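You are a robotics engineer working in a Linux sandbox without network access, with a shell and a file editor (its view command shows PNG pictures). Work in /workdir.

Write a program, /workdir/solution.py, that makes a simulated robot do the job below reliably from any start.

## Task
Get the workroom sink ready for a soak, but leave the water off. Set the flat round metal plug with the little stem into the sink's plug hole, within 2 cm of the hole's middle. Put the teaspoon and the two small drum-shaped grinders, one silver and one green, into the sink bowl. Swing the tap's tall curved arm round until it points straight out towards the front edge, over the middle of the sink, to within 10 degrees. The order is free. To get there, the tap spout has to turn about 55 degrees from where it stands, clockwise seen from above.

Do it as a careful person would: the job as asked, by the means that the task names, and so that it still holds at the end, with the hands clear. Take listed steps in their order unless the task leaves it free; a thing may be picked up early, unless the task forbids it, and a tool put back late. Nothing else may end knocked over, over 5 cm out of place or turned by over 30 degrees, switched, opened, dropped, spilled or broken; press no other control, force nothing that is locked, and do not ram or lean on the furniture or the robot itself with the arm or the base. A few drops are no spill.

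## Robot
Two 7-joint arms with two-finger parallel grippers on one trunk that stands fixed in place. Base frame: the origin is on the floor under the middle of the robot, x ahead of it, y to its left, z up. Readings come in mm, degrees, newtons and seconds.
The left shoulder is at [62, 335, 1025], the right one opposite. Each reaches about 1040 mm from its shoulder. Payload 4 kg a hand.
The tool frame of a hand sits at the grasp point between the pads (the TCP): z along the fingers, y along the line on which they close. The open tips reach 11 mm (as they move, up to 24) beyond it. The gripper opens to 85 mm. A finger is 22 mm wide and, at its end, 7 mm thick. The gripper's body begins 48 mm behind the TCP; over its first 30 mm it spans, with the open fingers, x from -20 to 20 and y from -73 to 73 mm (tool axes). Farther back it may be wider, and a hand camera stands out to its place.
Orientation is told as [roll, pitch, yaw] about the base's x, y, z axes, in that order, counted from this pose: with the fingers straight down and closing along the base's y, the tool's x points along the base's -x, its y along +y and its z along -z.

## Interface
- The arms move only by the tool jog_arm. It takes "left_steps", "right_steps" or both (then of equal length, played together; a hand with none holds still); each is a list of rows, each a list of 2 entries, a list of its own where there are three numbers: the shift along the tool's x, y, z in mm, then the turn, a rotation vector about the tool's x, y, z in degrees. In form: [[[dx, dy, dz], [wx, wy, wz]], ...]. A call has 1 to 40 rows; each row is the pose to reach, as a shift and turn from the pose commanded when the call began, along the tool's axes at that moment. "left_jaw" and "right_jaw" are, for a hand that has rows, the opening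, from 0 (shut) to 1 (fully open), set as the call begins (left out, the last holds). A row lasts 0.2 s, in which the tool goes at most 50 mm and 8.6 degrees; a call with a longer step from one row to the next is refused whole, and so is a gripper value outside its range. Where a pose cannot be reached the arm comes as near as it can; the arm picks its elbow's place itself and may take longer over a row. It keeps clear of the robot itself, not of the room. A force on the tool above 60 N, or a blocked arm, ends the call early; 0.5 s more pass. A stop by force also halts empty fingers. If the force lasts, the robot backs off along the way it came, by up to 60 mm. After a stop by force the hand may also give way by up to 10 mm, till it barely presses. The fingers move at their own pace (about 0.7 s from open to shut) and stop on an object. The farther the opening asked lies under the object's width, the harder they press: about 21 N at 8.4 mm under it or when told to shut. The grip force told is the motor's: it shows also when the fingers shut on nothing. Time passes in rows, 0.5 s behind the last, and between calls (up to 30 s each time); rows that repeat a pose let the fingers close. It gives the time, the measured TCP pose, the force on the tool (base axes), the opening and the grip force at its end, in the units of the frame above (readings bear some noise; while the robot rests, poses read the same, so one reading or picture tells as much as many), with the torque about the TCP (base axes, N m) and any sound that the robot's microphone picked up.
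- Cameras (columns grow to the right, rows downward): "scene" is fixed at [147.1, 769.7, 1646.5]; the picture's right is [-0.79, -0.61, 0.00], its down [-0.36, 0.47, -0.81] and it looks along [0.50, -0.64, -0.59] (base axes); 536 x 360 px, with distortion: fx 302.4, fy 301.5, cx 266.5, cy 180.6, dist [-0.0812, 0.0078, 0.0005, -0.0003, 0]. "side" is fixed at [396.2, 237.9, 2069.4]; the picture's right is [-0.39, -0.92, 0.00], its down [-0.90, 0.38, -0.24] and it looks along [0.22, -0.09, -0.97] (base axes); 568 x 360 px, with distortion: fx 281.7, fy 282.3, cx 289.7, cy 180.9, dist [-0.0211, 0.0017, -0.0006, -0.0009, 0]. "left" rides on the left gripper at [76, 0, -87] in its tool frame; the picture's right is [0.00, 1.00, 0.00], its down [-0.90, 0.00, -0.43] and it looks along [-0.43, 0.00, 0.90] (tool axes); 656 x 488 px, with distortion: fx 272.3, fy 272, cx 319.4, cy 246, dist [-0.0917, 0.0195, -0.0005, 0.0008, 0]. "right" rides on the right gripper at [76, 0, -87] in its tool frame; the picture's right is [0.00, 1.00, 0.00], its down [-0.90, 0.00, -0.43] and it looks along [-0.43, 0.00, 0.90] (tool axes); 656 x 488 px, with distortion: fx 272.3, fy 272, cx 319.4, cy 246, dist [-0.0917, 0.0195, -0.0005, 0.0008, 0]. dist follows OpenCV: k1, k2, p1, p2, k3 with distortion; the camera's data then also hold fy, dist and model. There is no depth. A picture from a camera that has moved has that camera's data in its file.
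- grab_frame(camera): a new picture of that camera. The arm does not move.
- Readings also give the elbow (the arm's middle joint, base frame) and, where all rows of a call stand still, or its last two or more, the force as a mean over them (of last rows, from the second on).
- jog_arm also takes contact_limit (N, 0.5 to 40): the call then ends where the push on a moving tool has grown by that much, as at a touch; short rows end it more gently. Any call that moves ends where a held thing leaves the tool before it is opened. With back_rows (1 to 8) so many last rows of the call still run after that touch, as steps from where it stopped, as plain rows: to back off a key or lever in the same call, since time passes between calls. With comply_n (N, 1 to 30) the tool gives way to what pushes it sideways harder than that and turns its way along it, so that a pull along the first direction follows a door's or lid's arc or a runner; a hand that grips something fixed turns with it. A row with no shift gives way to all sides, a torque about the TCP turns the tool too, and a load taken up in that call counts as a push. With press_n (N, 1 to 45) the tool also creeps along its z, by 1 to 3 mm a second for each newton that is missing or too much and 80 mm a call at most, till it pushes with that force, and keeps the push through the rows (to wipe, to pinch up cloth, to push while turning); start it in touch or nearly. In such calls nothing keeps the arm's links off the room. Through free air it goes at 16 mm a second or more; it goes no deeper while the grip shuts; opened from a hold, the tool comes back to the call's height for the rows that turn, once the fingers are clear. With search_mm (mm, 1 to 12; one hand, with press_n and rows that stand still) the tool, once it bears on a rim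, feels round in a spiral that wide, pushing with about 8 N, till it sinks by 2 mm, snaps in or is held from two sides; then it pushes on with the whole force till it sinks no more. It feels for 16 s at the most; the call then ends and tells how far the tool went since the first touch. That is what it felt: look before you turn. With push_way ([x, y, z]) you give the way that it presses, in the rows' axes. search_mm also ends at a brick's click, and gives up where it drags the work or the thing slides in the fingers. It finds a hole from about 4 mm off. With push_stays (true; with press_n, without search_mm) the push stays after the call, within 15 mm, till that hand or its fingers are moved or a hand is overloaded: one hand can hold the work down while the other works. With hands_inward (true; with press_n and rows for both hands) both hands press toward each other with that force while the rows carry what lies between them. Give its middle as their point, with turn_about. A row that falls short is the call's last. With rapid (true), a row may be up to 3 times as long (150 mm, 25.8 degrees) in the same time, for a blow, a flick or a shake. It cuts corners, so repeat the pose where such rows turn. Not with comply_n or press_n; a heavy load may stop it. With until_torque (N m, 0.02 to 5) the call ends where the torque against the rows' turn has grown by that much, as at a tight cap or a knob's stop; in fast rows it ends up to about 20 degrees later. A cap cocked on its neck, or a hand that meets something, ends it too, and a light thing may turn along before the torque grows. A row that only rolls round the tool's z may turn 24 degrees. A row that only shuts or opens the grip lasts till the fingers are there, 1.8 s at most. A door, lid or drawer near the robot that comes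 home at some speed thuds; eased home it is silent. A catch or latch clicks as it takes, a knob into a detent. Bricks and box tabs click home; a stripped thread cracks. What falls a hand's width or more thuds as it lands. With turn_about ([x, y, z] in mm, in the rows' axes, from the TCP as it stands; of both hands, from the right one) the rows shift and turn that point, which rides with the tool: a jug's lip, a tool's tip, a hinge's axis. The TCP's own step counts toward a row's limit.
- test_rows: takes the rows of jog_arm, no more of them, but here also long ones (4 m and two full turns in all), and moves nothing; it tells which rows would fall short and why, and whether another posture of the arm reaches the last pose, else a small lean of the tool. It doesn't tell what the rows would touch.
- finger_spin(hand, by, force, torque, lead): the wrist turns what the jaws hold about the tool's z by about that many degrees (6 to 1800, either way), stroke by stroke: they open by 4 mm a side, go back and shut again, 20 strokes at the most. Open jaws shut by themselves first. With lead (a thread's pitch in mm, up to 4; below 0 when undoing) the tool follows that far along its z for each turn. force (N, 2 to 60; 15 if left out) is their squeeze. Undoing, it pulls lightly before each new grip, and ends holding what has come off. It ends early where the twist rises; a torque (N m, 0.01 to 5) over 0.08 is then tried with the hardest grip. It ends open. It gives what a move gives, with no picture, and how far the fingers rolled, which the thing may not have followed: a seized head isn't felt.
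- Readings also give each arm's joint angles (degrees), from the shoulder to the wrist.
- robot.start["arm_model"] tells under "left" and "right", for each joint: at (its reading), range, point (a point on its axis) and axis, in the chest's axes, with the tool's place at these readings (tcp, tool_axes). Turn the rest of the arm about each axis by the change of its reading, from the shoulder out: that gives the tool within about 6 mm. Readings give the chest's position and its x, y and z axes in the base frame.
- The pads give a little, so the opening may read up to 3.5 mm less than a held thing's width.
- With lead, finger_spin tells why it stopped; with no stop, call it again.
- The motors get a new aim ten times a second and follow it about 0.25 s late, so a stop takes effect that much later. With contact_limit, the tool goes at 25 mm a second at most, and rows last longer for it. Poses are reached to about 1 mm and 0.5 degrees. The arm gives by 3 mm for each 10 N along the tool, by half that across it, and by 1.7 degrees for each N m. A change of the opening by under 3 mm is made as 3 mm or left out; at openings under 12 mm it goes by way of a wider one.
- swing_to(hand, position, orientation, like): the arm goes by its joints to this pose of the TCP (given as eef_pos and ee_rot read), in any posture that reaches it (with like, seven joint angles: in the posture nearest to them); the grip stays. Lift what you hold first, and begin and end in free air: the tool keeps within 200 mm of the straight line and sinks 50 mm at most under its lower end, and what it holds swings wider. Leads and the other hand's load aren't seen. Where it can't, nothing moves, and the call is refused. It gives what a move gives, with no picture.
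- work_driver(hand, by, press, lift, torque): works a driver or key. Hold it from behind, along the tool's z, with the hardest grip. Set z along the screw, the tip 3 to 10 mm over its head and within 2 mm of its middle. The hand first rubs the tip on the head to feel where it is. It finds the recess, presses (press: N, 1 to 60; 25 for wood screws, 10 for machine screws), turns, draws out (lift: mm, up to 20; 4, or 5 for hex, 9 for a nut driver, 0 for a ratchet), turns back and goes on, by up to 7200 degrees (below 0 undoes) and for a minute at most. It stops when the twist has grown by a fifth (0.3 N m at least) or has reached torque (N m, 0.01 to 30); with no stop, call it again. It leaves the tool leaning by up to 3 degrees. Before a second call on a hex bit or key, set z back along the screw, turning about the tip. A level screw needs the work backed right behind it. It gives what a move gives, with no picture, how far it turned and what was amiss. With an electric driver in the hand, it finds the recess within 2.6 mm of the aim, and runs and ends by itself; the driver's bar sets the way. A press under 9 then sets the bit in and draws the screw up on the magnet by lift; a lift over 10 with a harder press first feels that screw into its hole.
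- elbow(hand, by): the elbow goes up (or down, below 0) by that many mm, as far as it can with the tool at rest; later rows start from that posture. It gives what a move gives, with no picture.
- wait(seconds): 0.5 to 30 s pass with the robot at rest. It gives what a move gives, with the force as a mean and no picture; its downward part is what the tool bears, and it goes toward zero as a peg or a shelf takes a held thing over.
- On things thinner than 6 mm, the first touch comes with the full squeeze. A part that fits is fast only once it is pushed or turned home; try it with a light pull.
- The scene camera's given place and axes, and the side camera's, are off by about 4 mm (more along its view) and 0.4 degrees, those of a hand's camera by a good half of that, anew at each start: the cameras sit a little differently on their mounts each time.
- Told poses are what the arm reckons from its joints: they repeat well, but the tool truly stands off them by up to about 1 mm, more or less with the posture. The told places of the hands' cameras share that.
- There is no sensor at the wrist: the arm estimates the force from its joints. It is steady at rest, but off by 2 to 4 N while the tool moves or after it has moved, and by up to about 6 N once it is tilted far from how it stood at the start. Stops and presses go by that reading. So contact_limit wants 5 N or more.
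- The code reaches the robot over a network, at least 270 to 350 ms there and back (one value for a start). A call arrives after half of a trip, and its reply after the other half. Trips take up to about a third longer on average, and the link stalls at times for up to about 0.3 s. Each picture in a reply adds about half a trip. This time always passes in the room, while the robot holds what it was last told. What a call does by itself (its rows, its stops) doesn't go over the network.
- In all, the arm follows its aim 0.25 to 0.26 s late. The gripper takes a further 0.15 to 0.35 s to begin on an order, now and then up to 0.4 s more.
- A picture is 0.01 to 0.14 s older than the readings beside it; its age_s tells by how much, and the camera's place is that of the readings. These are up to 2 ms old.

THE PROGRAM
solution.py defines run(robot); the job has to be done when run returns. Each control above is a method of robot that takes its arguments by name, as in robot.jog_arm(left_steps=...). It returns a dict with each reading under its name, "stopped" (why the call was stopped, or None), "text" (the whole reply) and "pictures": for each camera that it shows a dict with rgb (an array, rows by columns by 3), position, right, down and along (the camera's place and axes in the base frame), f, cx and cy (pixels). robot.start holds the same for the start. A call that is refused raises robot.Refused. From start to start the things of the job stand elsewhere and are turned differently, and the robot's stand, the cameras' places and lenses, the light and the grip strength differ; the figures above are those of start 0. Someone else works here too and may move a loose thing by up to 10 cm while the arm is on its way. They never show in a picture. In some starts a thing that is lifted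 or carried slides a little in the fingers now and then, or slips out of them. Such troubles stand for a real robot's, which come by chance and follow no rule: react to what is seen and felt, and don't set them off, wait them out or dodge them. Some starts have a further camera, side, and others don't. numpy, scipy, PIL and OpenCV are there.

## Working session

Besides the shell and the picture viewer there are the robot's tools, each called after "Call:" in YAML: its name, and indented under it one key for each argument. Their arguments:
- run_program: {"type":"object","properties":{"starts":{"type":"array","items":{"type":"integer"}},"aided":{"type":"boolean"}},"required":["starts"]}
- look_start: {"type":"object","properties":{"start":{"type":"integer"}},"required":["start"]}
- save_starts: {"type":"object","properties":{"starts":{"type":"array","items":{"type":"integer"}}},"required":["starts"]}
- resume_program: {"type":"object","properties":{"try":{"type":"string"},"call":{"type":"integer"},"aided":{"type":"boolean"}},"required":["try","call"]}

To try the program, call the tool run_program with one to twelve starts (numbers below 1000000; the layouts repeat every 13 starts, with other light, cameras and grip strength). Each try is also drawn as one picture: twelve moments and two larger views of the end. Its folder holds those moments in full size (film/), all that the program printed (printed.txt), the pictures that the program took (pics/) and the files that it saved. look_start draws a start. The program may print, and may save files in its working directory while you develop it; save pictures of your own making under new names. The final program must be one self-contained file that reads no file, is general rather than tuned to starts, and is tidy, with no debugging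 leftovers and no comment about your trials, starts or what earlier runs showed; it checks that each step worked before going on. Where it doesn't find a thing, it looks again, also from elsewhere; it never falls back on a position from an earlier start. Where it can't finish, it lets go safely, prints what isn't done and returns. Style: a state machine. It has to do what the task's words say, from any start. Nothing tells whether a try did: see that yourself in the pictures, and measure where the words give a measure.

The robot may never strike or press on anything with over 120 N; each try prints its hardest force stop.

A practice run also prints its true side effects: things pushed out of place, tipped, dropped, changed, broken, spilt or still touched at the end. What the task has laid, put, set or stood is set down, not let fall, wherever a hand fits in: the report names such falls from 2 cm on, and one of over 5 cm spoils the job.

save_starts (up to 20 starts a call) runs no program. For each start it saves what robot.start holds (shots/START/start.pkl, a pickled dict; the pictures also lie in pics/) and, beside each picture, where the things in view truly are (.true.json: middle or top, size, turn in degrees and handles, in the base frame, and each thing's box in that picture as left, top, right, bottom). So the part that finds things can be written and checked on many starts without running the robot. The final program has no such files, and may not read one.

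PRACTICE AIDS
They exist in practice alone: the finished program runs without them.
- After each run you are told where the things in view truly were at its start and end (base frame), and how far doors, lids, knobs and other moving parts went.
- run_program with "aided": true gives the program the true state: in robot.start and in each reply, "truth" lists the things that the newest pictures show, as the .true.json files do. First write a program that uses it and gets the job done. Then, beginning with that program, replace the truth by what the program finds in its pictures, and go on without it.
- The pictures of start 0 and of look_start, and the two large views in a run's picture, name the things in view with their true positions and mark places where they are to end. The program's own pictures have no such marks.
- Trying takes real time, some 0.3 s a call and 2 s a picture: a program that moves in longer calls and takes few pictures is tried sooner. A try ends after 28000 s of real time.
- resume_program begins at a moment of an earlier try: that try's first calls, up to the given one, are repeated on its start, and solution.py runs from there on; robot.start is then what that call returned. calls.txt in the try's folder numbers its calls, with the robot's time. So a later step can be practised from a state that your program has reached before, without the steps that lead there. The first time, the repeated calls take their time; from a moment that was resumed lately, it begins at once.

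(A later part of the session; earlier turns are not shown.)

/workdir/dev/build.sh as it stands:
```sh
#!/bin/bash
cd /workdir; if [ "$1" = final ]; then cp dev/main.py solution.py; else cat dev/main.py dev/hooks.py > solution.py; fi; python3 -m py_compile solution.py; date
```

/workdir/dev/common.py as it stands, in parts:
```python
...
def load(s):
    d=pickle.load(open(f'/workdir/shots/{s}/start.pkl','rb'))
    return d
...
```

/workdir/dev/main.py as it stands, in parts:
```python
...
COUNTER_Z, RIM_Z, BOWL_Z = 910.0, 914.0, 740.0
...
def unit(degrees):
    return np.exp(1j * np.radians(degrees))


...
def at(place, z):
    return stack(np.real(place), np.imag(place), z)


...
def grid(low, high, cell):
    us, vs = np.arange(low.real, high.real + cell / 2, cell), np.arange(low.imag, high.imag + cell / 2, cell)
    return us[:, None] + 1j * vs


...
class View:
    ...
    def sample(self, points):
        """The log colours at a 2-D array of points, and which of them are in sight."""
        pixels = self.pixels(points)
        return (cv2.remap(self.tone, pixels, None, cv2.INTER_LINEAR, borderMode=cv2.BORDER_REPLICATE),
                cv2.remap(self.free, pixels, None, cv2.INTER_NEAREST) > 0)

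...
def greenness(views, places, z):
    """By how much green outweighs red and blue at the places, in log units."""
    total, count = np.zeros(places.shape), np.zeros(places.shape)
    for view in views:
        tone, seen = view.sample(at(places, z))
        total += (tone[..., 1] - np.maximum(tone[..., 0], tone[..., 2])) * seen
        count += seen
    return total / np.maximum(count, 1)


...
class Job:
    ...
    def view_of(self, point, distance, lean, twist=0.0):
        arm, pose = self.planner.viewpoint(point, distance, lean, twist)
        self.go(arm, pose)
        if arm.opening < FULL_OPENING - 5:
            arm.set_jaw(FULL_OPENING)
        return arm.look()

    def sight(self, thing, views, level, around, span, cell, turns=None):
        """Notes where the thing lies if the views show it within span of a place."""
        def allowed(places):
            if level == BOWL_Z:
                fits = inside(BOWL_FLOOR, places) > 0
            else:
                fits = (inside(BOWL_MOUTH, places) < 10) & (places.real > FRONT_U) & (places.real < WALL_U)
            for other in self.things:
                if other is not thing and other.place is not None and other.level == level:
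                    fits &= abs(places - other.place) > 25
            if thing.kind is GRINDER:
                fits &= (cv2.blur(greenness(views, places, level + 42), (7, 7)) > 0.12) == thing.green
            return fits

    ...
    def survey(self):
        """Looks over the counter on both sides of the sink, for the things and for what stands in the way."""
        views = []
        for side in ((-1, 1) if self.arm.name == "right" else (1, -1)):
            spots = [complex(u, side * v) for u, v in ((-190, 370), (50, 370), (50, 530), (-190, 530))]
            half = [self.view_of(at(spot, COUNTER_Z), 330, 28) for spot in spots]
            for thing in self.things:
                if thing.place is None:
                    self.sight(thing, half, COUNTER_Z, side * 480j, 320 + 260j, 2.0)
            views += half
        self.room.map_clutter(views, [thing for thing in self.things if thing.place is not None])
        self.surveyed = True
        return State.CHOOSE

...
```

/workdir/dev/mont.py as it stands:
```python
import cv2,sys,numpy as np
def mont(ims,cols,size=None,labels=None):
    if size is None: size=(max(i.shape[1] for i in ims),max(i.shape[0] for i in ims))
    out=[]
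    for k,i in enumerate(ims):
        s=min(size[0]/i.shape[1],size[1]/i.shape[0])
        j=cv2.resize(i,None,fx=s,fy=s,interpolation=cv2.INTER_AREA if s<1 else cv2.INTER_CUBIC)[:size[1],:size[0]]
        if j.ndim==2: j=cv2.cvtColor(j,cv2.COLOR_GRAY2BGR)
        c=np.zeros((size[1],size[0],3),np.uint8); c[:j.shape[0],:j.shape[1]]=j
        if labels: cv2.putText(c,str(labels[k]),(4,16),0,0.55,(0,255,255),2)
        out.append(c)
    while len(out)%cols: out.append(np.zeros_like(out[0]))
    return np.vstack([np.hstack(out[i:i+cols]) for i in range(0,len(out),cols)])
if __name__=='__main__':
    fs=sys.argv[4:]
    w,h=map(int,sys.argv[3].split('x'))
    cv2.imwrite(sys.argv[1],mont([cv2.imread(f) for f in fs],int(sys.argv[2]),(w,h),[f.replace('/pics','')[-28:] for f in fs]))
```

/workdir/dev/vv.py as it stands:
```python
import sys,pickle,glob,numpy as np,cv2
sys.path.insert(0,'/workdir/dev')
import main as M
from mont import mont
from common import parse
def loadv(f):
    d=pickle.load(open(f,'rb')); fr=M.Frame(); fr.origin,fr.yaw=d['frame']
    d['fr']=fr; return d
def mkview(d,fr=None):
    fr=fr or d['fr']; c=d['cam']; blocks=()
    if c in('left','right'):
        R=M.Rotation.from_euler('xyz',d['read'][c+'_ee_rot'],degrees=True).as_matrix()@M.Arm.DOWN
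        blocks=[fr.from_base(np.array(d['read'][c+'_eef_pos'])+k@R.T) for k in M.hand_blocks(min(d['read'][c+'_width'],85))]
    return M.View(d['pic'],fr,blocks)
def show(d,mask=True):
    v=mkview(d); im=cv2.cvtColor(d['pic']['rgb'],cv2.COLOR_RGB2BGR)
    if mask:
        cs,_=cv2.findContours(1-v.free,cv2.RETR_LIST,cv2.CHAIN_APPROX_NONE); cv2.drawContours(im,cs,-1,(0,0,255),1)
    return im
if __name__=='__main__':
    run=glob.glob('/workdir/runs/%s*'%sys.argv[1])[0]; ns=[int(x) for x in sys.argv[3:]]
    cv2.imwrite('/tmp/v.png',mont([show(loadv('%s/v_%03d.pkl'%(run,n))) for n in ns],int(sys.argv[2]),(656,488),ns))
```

View /tmp/v.png

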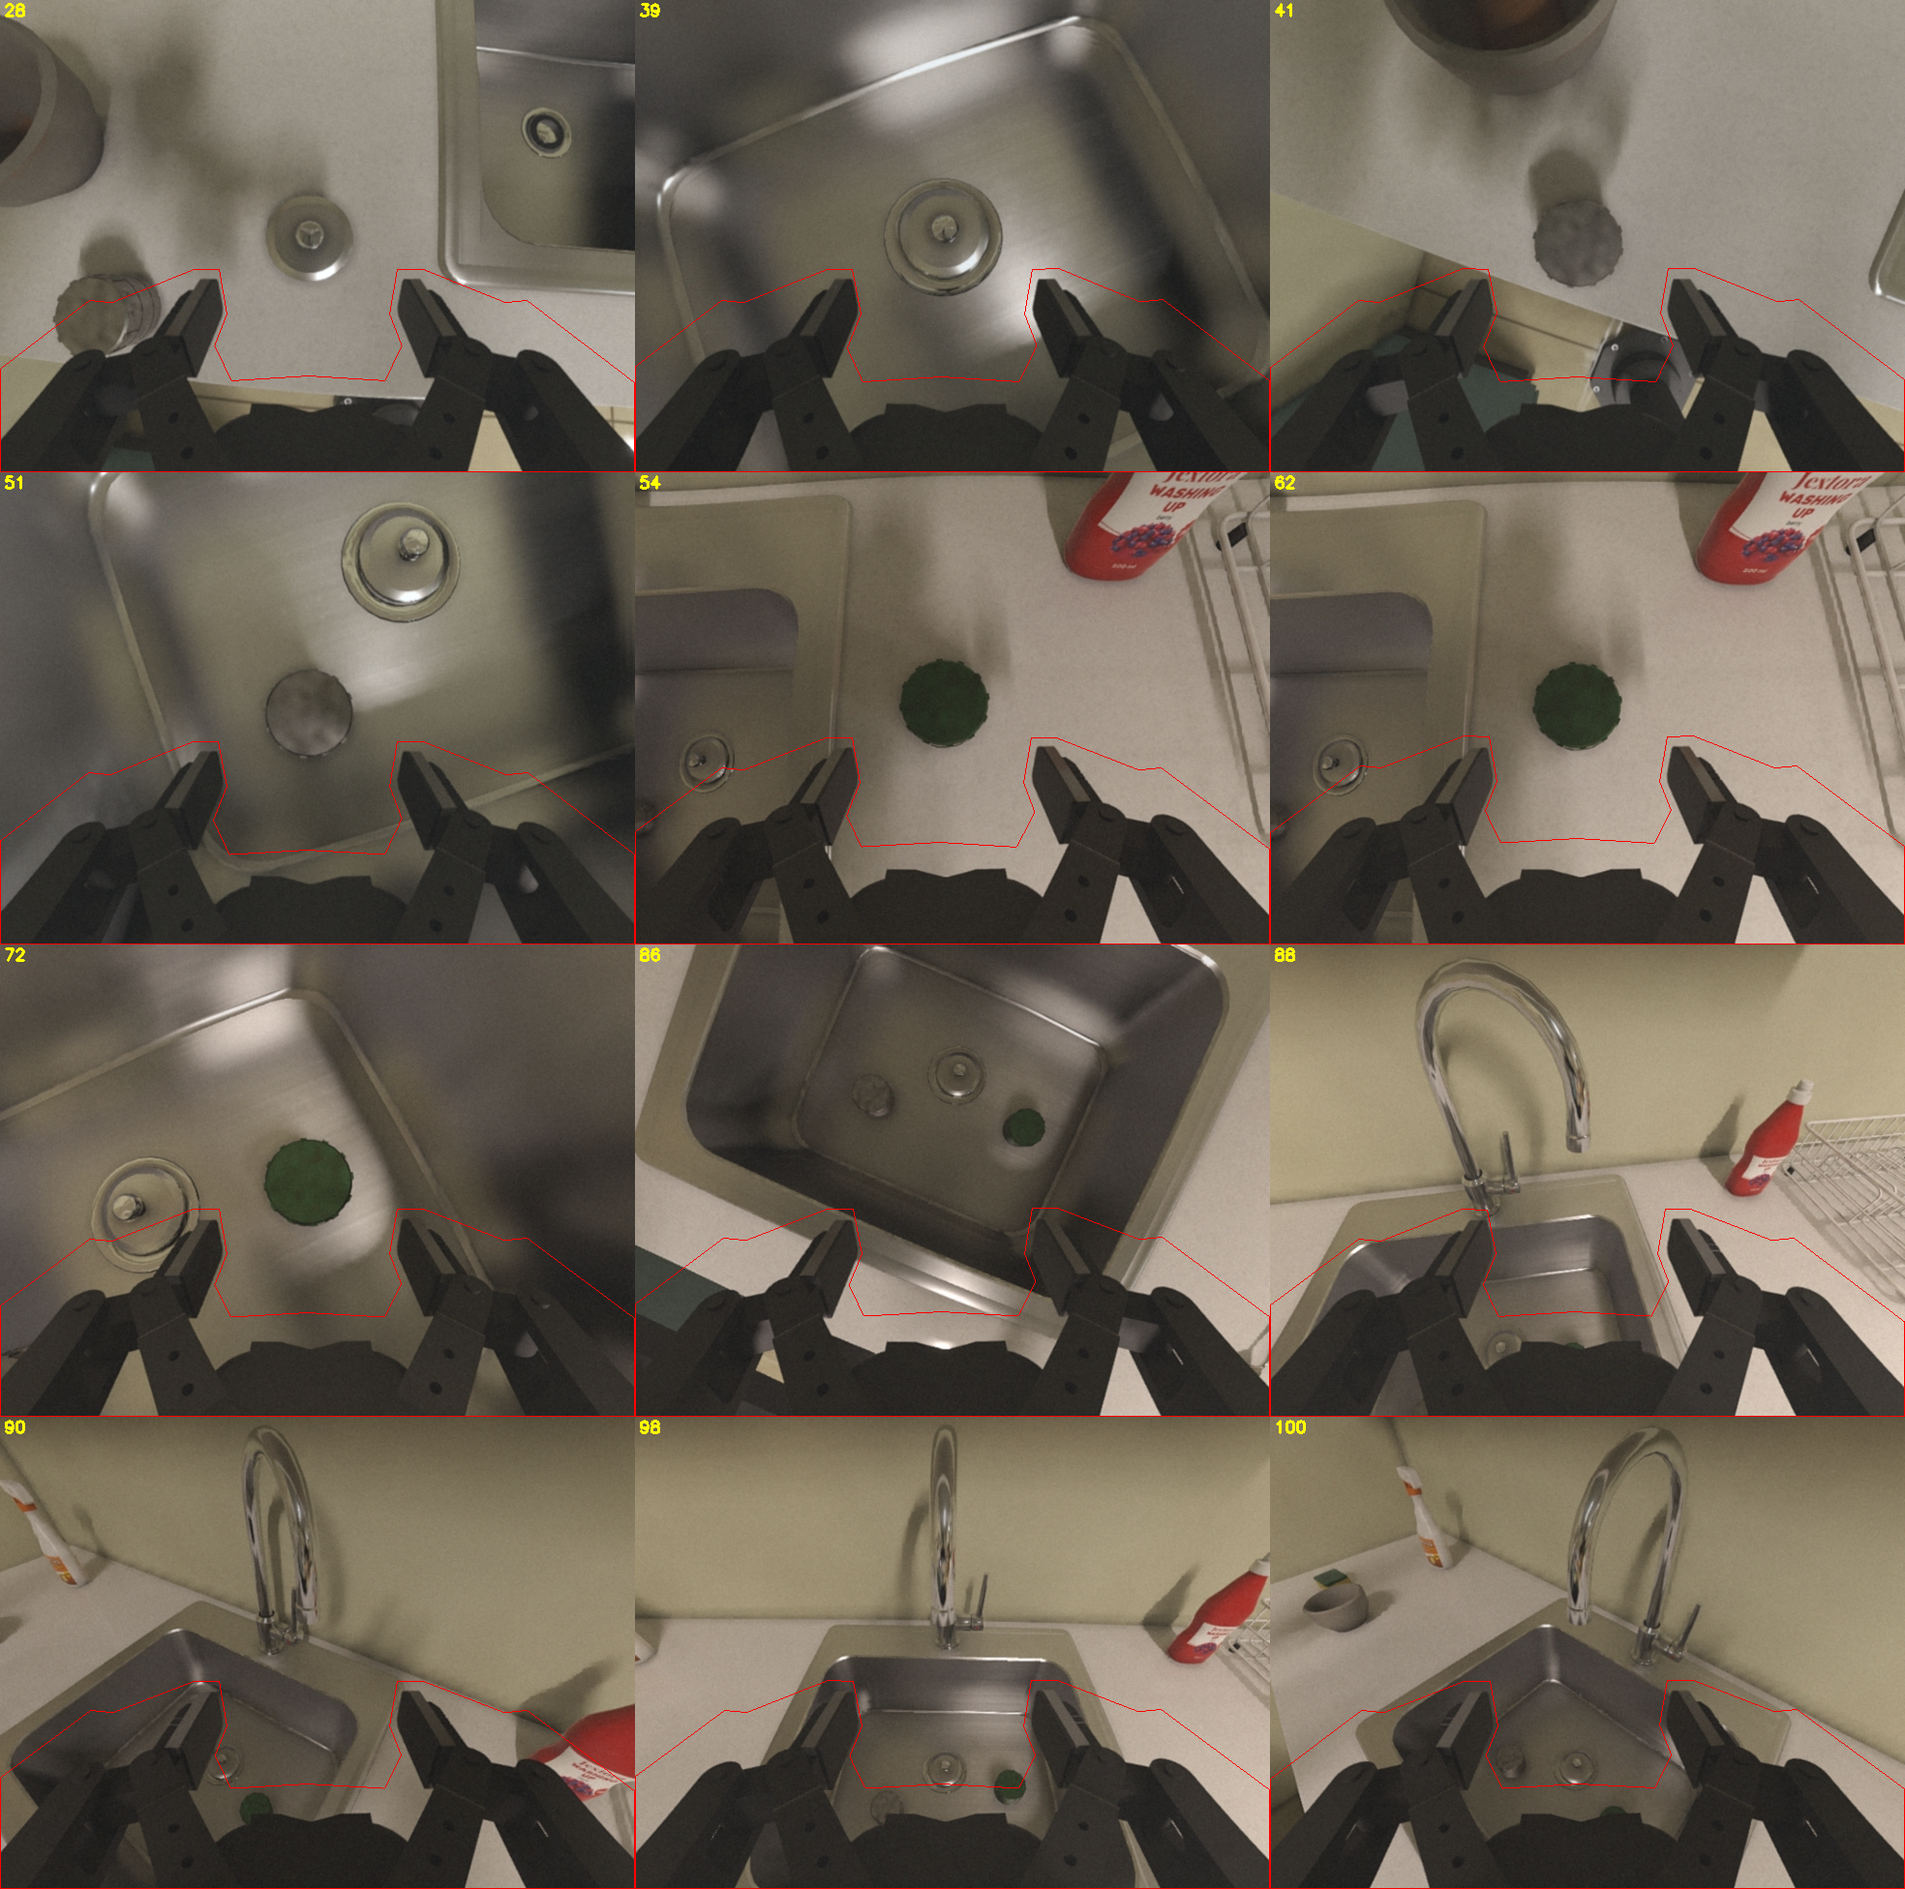

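```bash
cd /workdir/dev; cat > t_g.py <<'E'
from vv import *
for n,p,z in ((54,67.5-351.7j,952),(62,67.5-351.7j,952),(21,67.5-351.7j,952),(72,-7-124.4j,782),(86,-7-124.4j,782),(41,-265.6+510.9j,952),(51,-52.2+99.1j,782),(86,-52.2+99.1j,782)):
    d=loadv('/workdir/runs/006_start0/v_%03d.pkl'%n); v=mkview(d)
    g=M.grid(p-10-10j,p+10+10j,2); t,_=v.sample(M.at(g,z)); r=p+55*M.unit(np.arange(0,360,10))[None]; t2,_=v.sample(M.at(r,z))
    print(n,(np.exp(t.mean((0,1)))-12).round(),M.greenness([v],g,z).mean().round(2),(np.exp(np.median(t2,(0,1)))-12).round(),np.median(M.greenness([v],r,z)).round(2))
E
python3 t_g.py; python3 - <<'E'
import pickle
d=pickle.load(open('/workdir/runs/006_start0/v_054.pkl','rb'));print(d['truth']); print({k:v for k,v in d['pic'].items() if k!='rgb'})
E
```

```text
54 [39. 45. 32.] 0.11 [132. 121. 107.] -0.08
62 [44. 51. 36.] 0.12 [147. 135. 118.] -0.08
21 [43. 50. 34.] 0.13 [154. 142. 129.] -0.08
72 [53. 63. 40.] 0.14 [120. 108.  88.] -0.09
86 [44. 51. 36.] 0.13 [102.  92.  80.] -0.08
41 [82. 78. 70.] -0.05 [149. 141. 126.] -0.04
51 [83. 78. 68.] -0.05 [108. 102.  86.] -0.04
86 [72. 64. 54.] -0.09 [76. 70. 59.] -0.08
[{'name': 'plug', 'centre': [874.0, 34.0, 754.0], 'size': [68.0, 68.0, 27.0], 'yaw': 122.0, 'tilt': 0, 'foot_top_z': [740.0, 767.0], 'handles': [[874.0, 34.0, 763.0]]}, {'name': 'kitchen sink plug hole', 'top': [872.0, 36.0, 740.0], 'size': [24.0, 24.0], 'yaw': -88.0}, {'name': 'used sticky grinder', 'centre': [785.0, 132.0, 761.0], 'size': [54.0, 54.0, 42.0], 'yaw': 37.0, 'tilt': 0, 'foot_top_z': [740.0, 782.0]}, {'name': 'sink bowl inside', 'top': [842.0, 35.0, 740.0], 'size': [436.0, 346.0], 'yaw': -88.0}, {'name': 'used sticky grinder', 'centre': [921.0, -316.0, 931.0], 'size': [54.0, 54.0, 42.0], 'yaw': -172.0, 'tilt': 0, 'foot_top_z':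 [910.0, 952.0]}, {'name': 'teaspoon', 'centre': [715.0, -418.0, 917.0], 'size': [140.0, 29.0, 14.0], 'yaw': 173.0, 'tilt': 0, 'foot_top_z': [910.0, 924.0], 'handles': [[735.0, -420.0, 917.0]]}, {'name': 'tap spout', 'centre': [1034.0, -23.0, 1182.0], 'handles': [[973.0, -117.0, 1146.0]], 'moves': 'turns', 'axis': [0.0, 0.0, 1.0], 'pivot': [1077.0, 43.0, 1002.0], 'now': 55.0, 'shut_open': [0.0, 60.0]}, {'name': 'washing-up liquid', 'centre': [1064.0, -458.0, 1022.0], 'size': [78.0, 50.0, 225.0], 'yaw': -88.0, 'tilt': 0, 'foot_top_z': [910.0, 1135.0]}, {'name': 'tap lever', 'centre': [1079.0, -17.0, 982.0], 'handles': [[1079.0, -22.0, 1048.0]], 'moves': 'turns', 'axis': [0.03, -1.0, 0.0], 'pivot': [1078.0, -3.0, 962.0], 'now': -0.0, 'shut_open': [0.0, 40.0]}, {'name': 'granite mortar', 'centre': [686.0, 630.0, 946.0], 'size': [128.0, 122.0, 71.0], 'yaw': 92.0, 'tilt': 0, 'foot_top_z': [910.0, 981.0]}, {'name': 'top sink unit drawer', 'centre': [799.0, -696.0, 787.0], 'handles': [[554.0, -704.0, 805.0]], 'moves': 'slides', 'axis': [-1.0, -0.03, 0.0], 'now': 0.0, 'shut_open': [0.0, 475.0]}, {'name': 'dish rack', 'centre': [954.0, -762.0, 973.0], 'size': [420.0, 320.0, 125.0], 'yaw': -88.0, 'tilt': 0, 'foot_top_z': [910.0, 1035.0]}]
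{'position': array([ 887.1, -317. , 1107. ]), 'right': array([ 1.960e-02, -9.998e-01, -2.000e-04]), 'down': array([-0.9836, -0.0193, -0.1792]), 'along': array([ 0.1792,  0.0038, -0.9838]), 'f': 272.3, 'cx': 319.4, 'cy': 246.0, 'fy': 272.0, 'dist': array([-0.0917,  0.0195, -0.0005,  0.0008,  0.    ]), 'model': 'radial', 'age_s': 0.023}
```

```bash
cd /workdir/dev; python3 - <<'E'
s=open('main.py').read()
s=s.replace('''    """By how much green outweighs red and blue at the places, in log units."""
    total, count = np.zeros(places.shape), np.zeros(places.shape)
    for view in views:
        tone, seen = view.sample(at(places, z))
        total += (tone[..., 1] - np.maximum(tone[..., 0], tone[..., 2])) * seen
        count += seen
''','''    """By how much more green outweighs red at each place than at most of them, in log units."""
    total, count = np.zeros(places.shape), np.zeros(places.shape)
    for view in views:
        tone, seen = view.sample(at(places, z))
        if seen.any():
            excess = tone[..., 1] - tone[..., 0]
            total += (excess - np.median(excess[seen])) * seen
            count += seen
''')
s=s.replace("(7, 7)) > 0.12) == thing.green","(7, 7)) > 0.08) == thing.green")
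s=s.replace('''            half = [self.view_of(at(spot, COUNTER_Z), 330, 28) for spot in spots]
            for thing in self.things:
                if thing.place is None:
                    self.sight(thing, half, COUNTER_Z, side * 480j, 320 + 260j, 2.0)
            views += half
''','''            views += [self.view_of(at(spot, COUNTER_Z), 330, 28) for spot in spots]
        for thing in self.things:
            self.sight(thing, views, COUNTER_Z, 0j, 320 + 740j, 2.0)
''')
open('main.py','w').write(s)
E
./build.sh
```

```text
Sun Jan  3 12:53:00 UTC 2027
```

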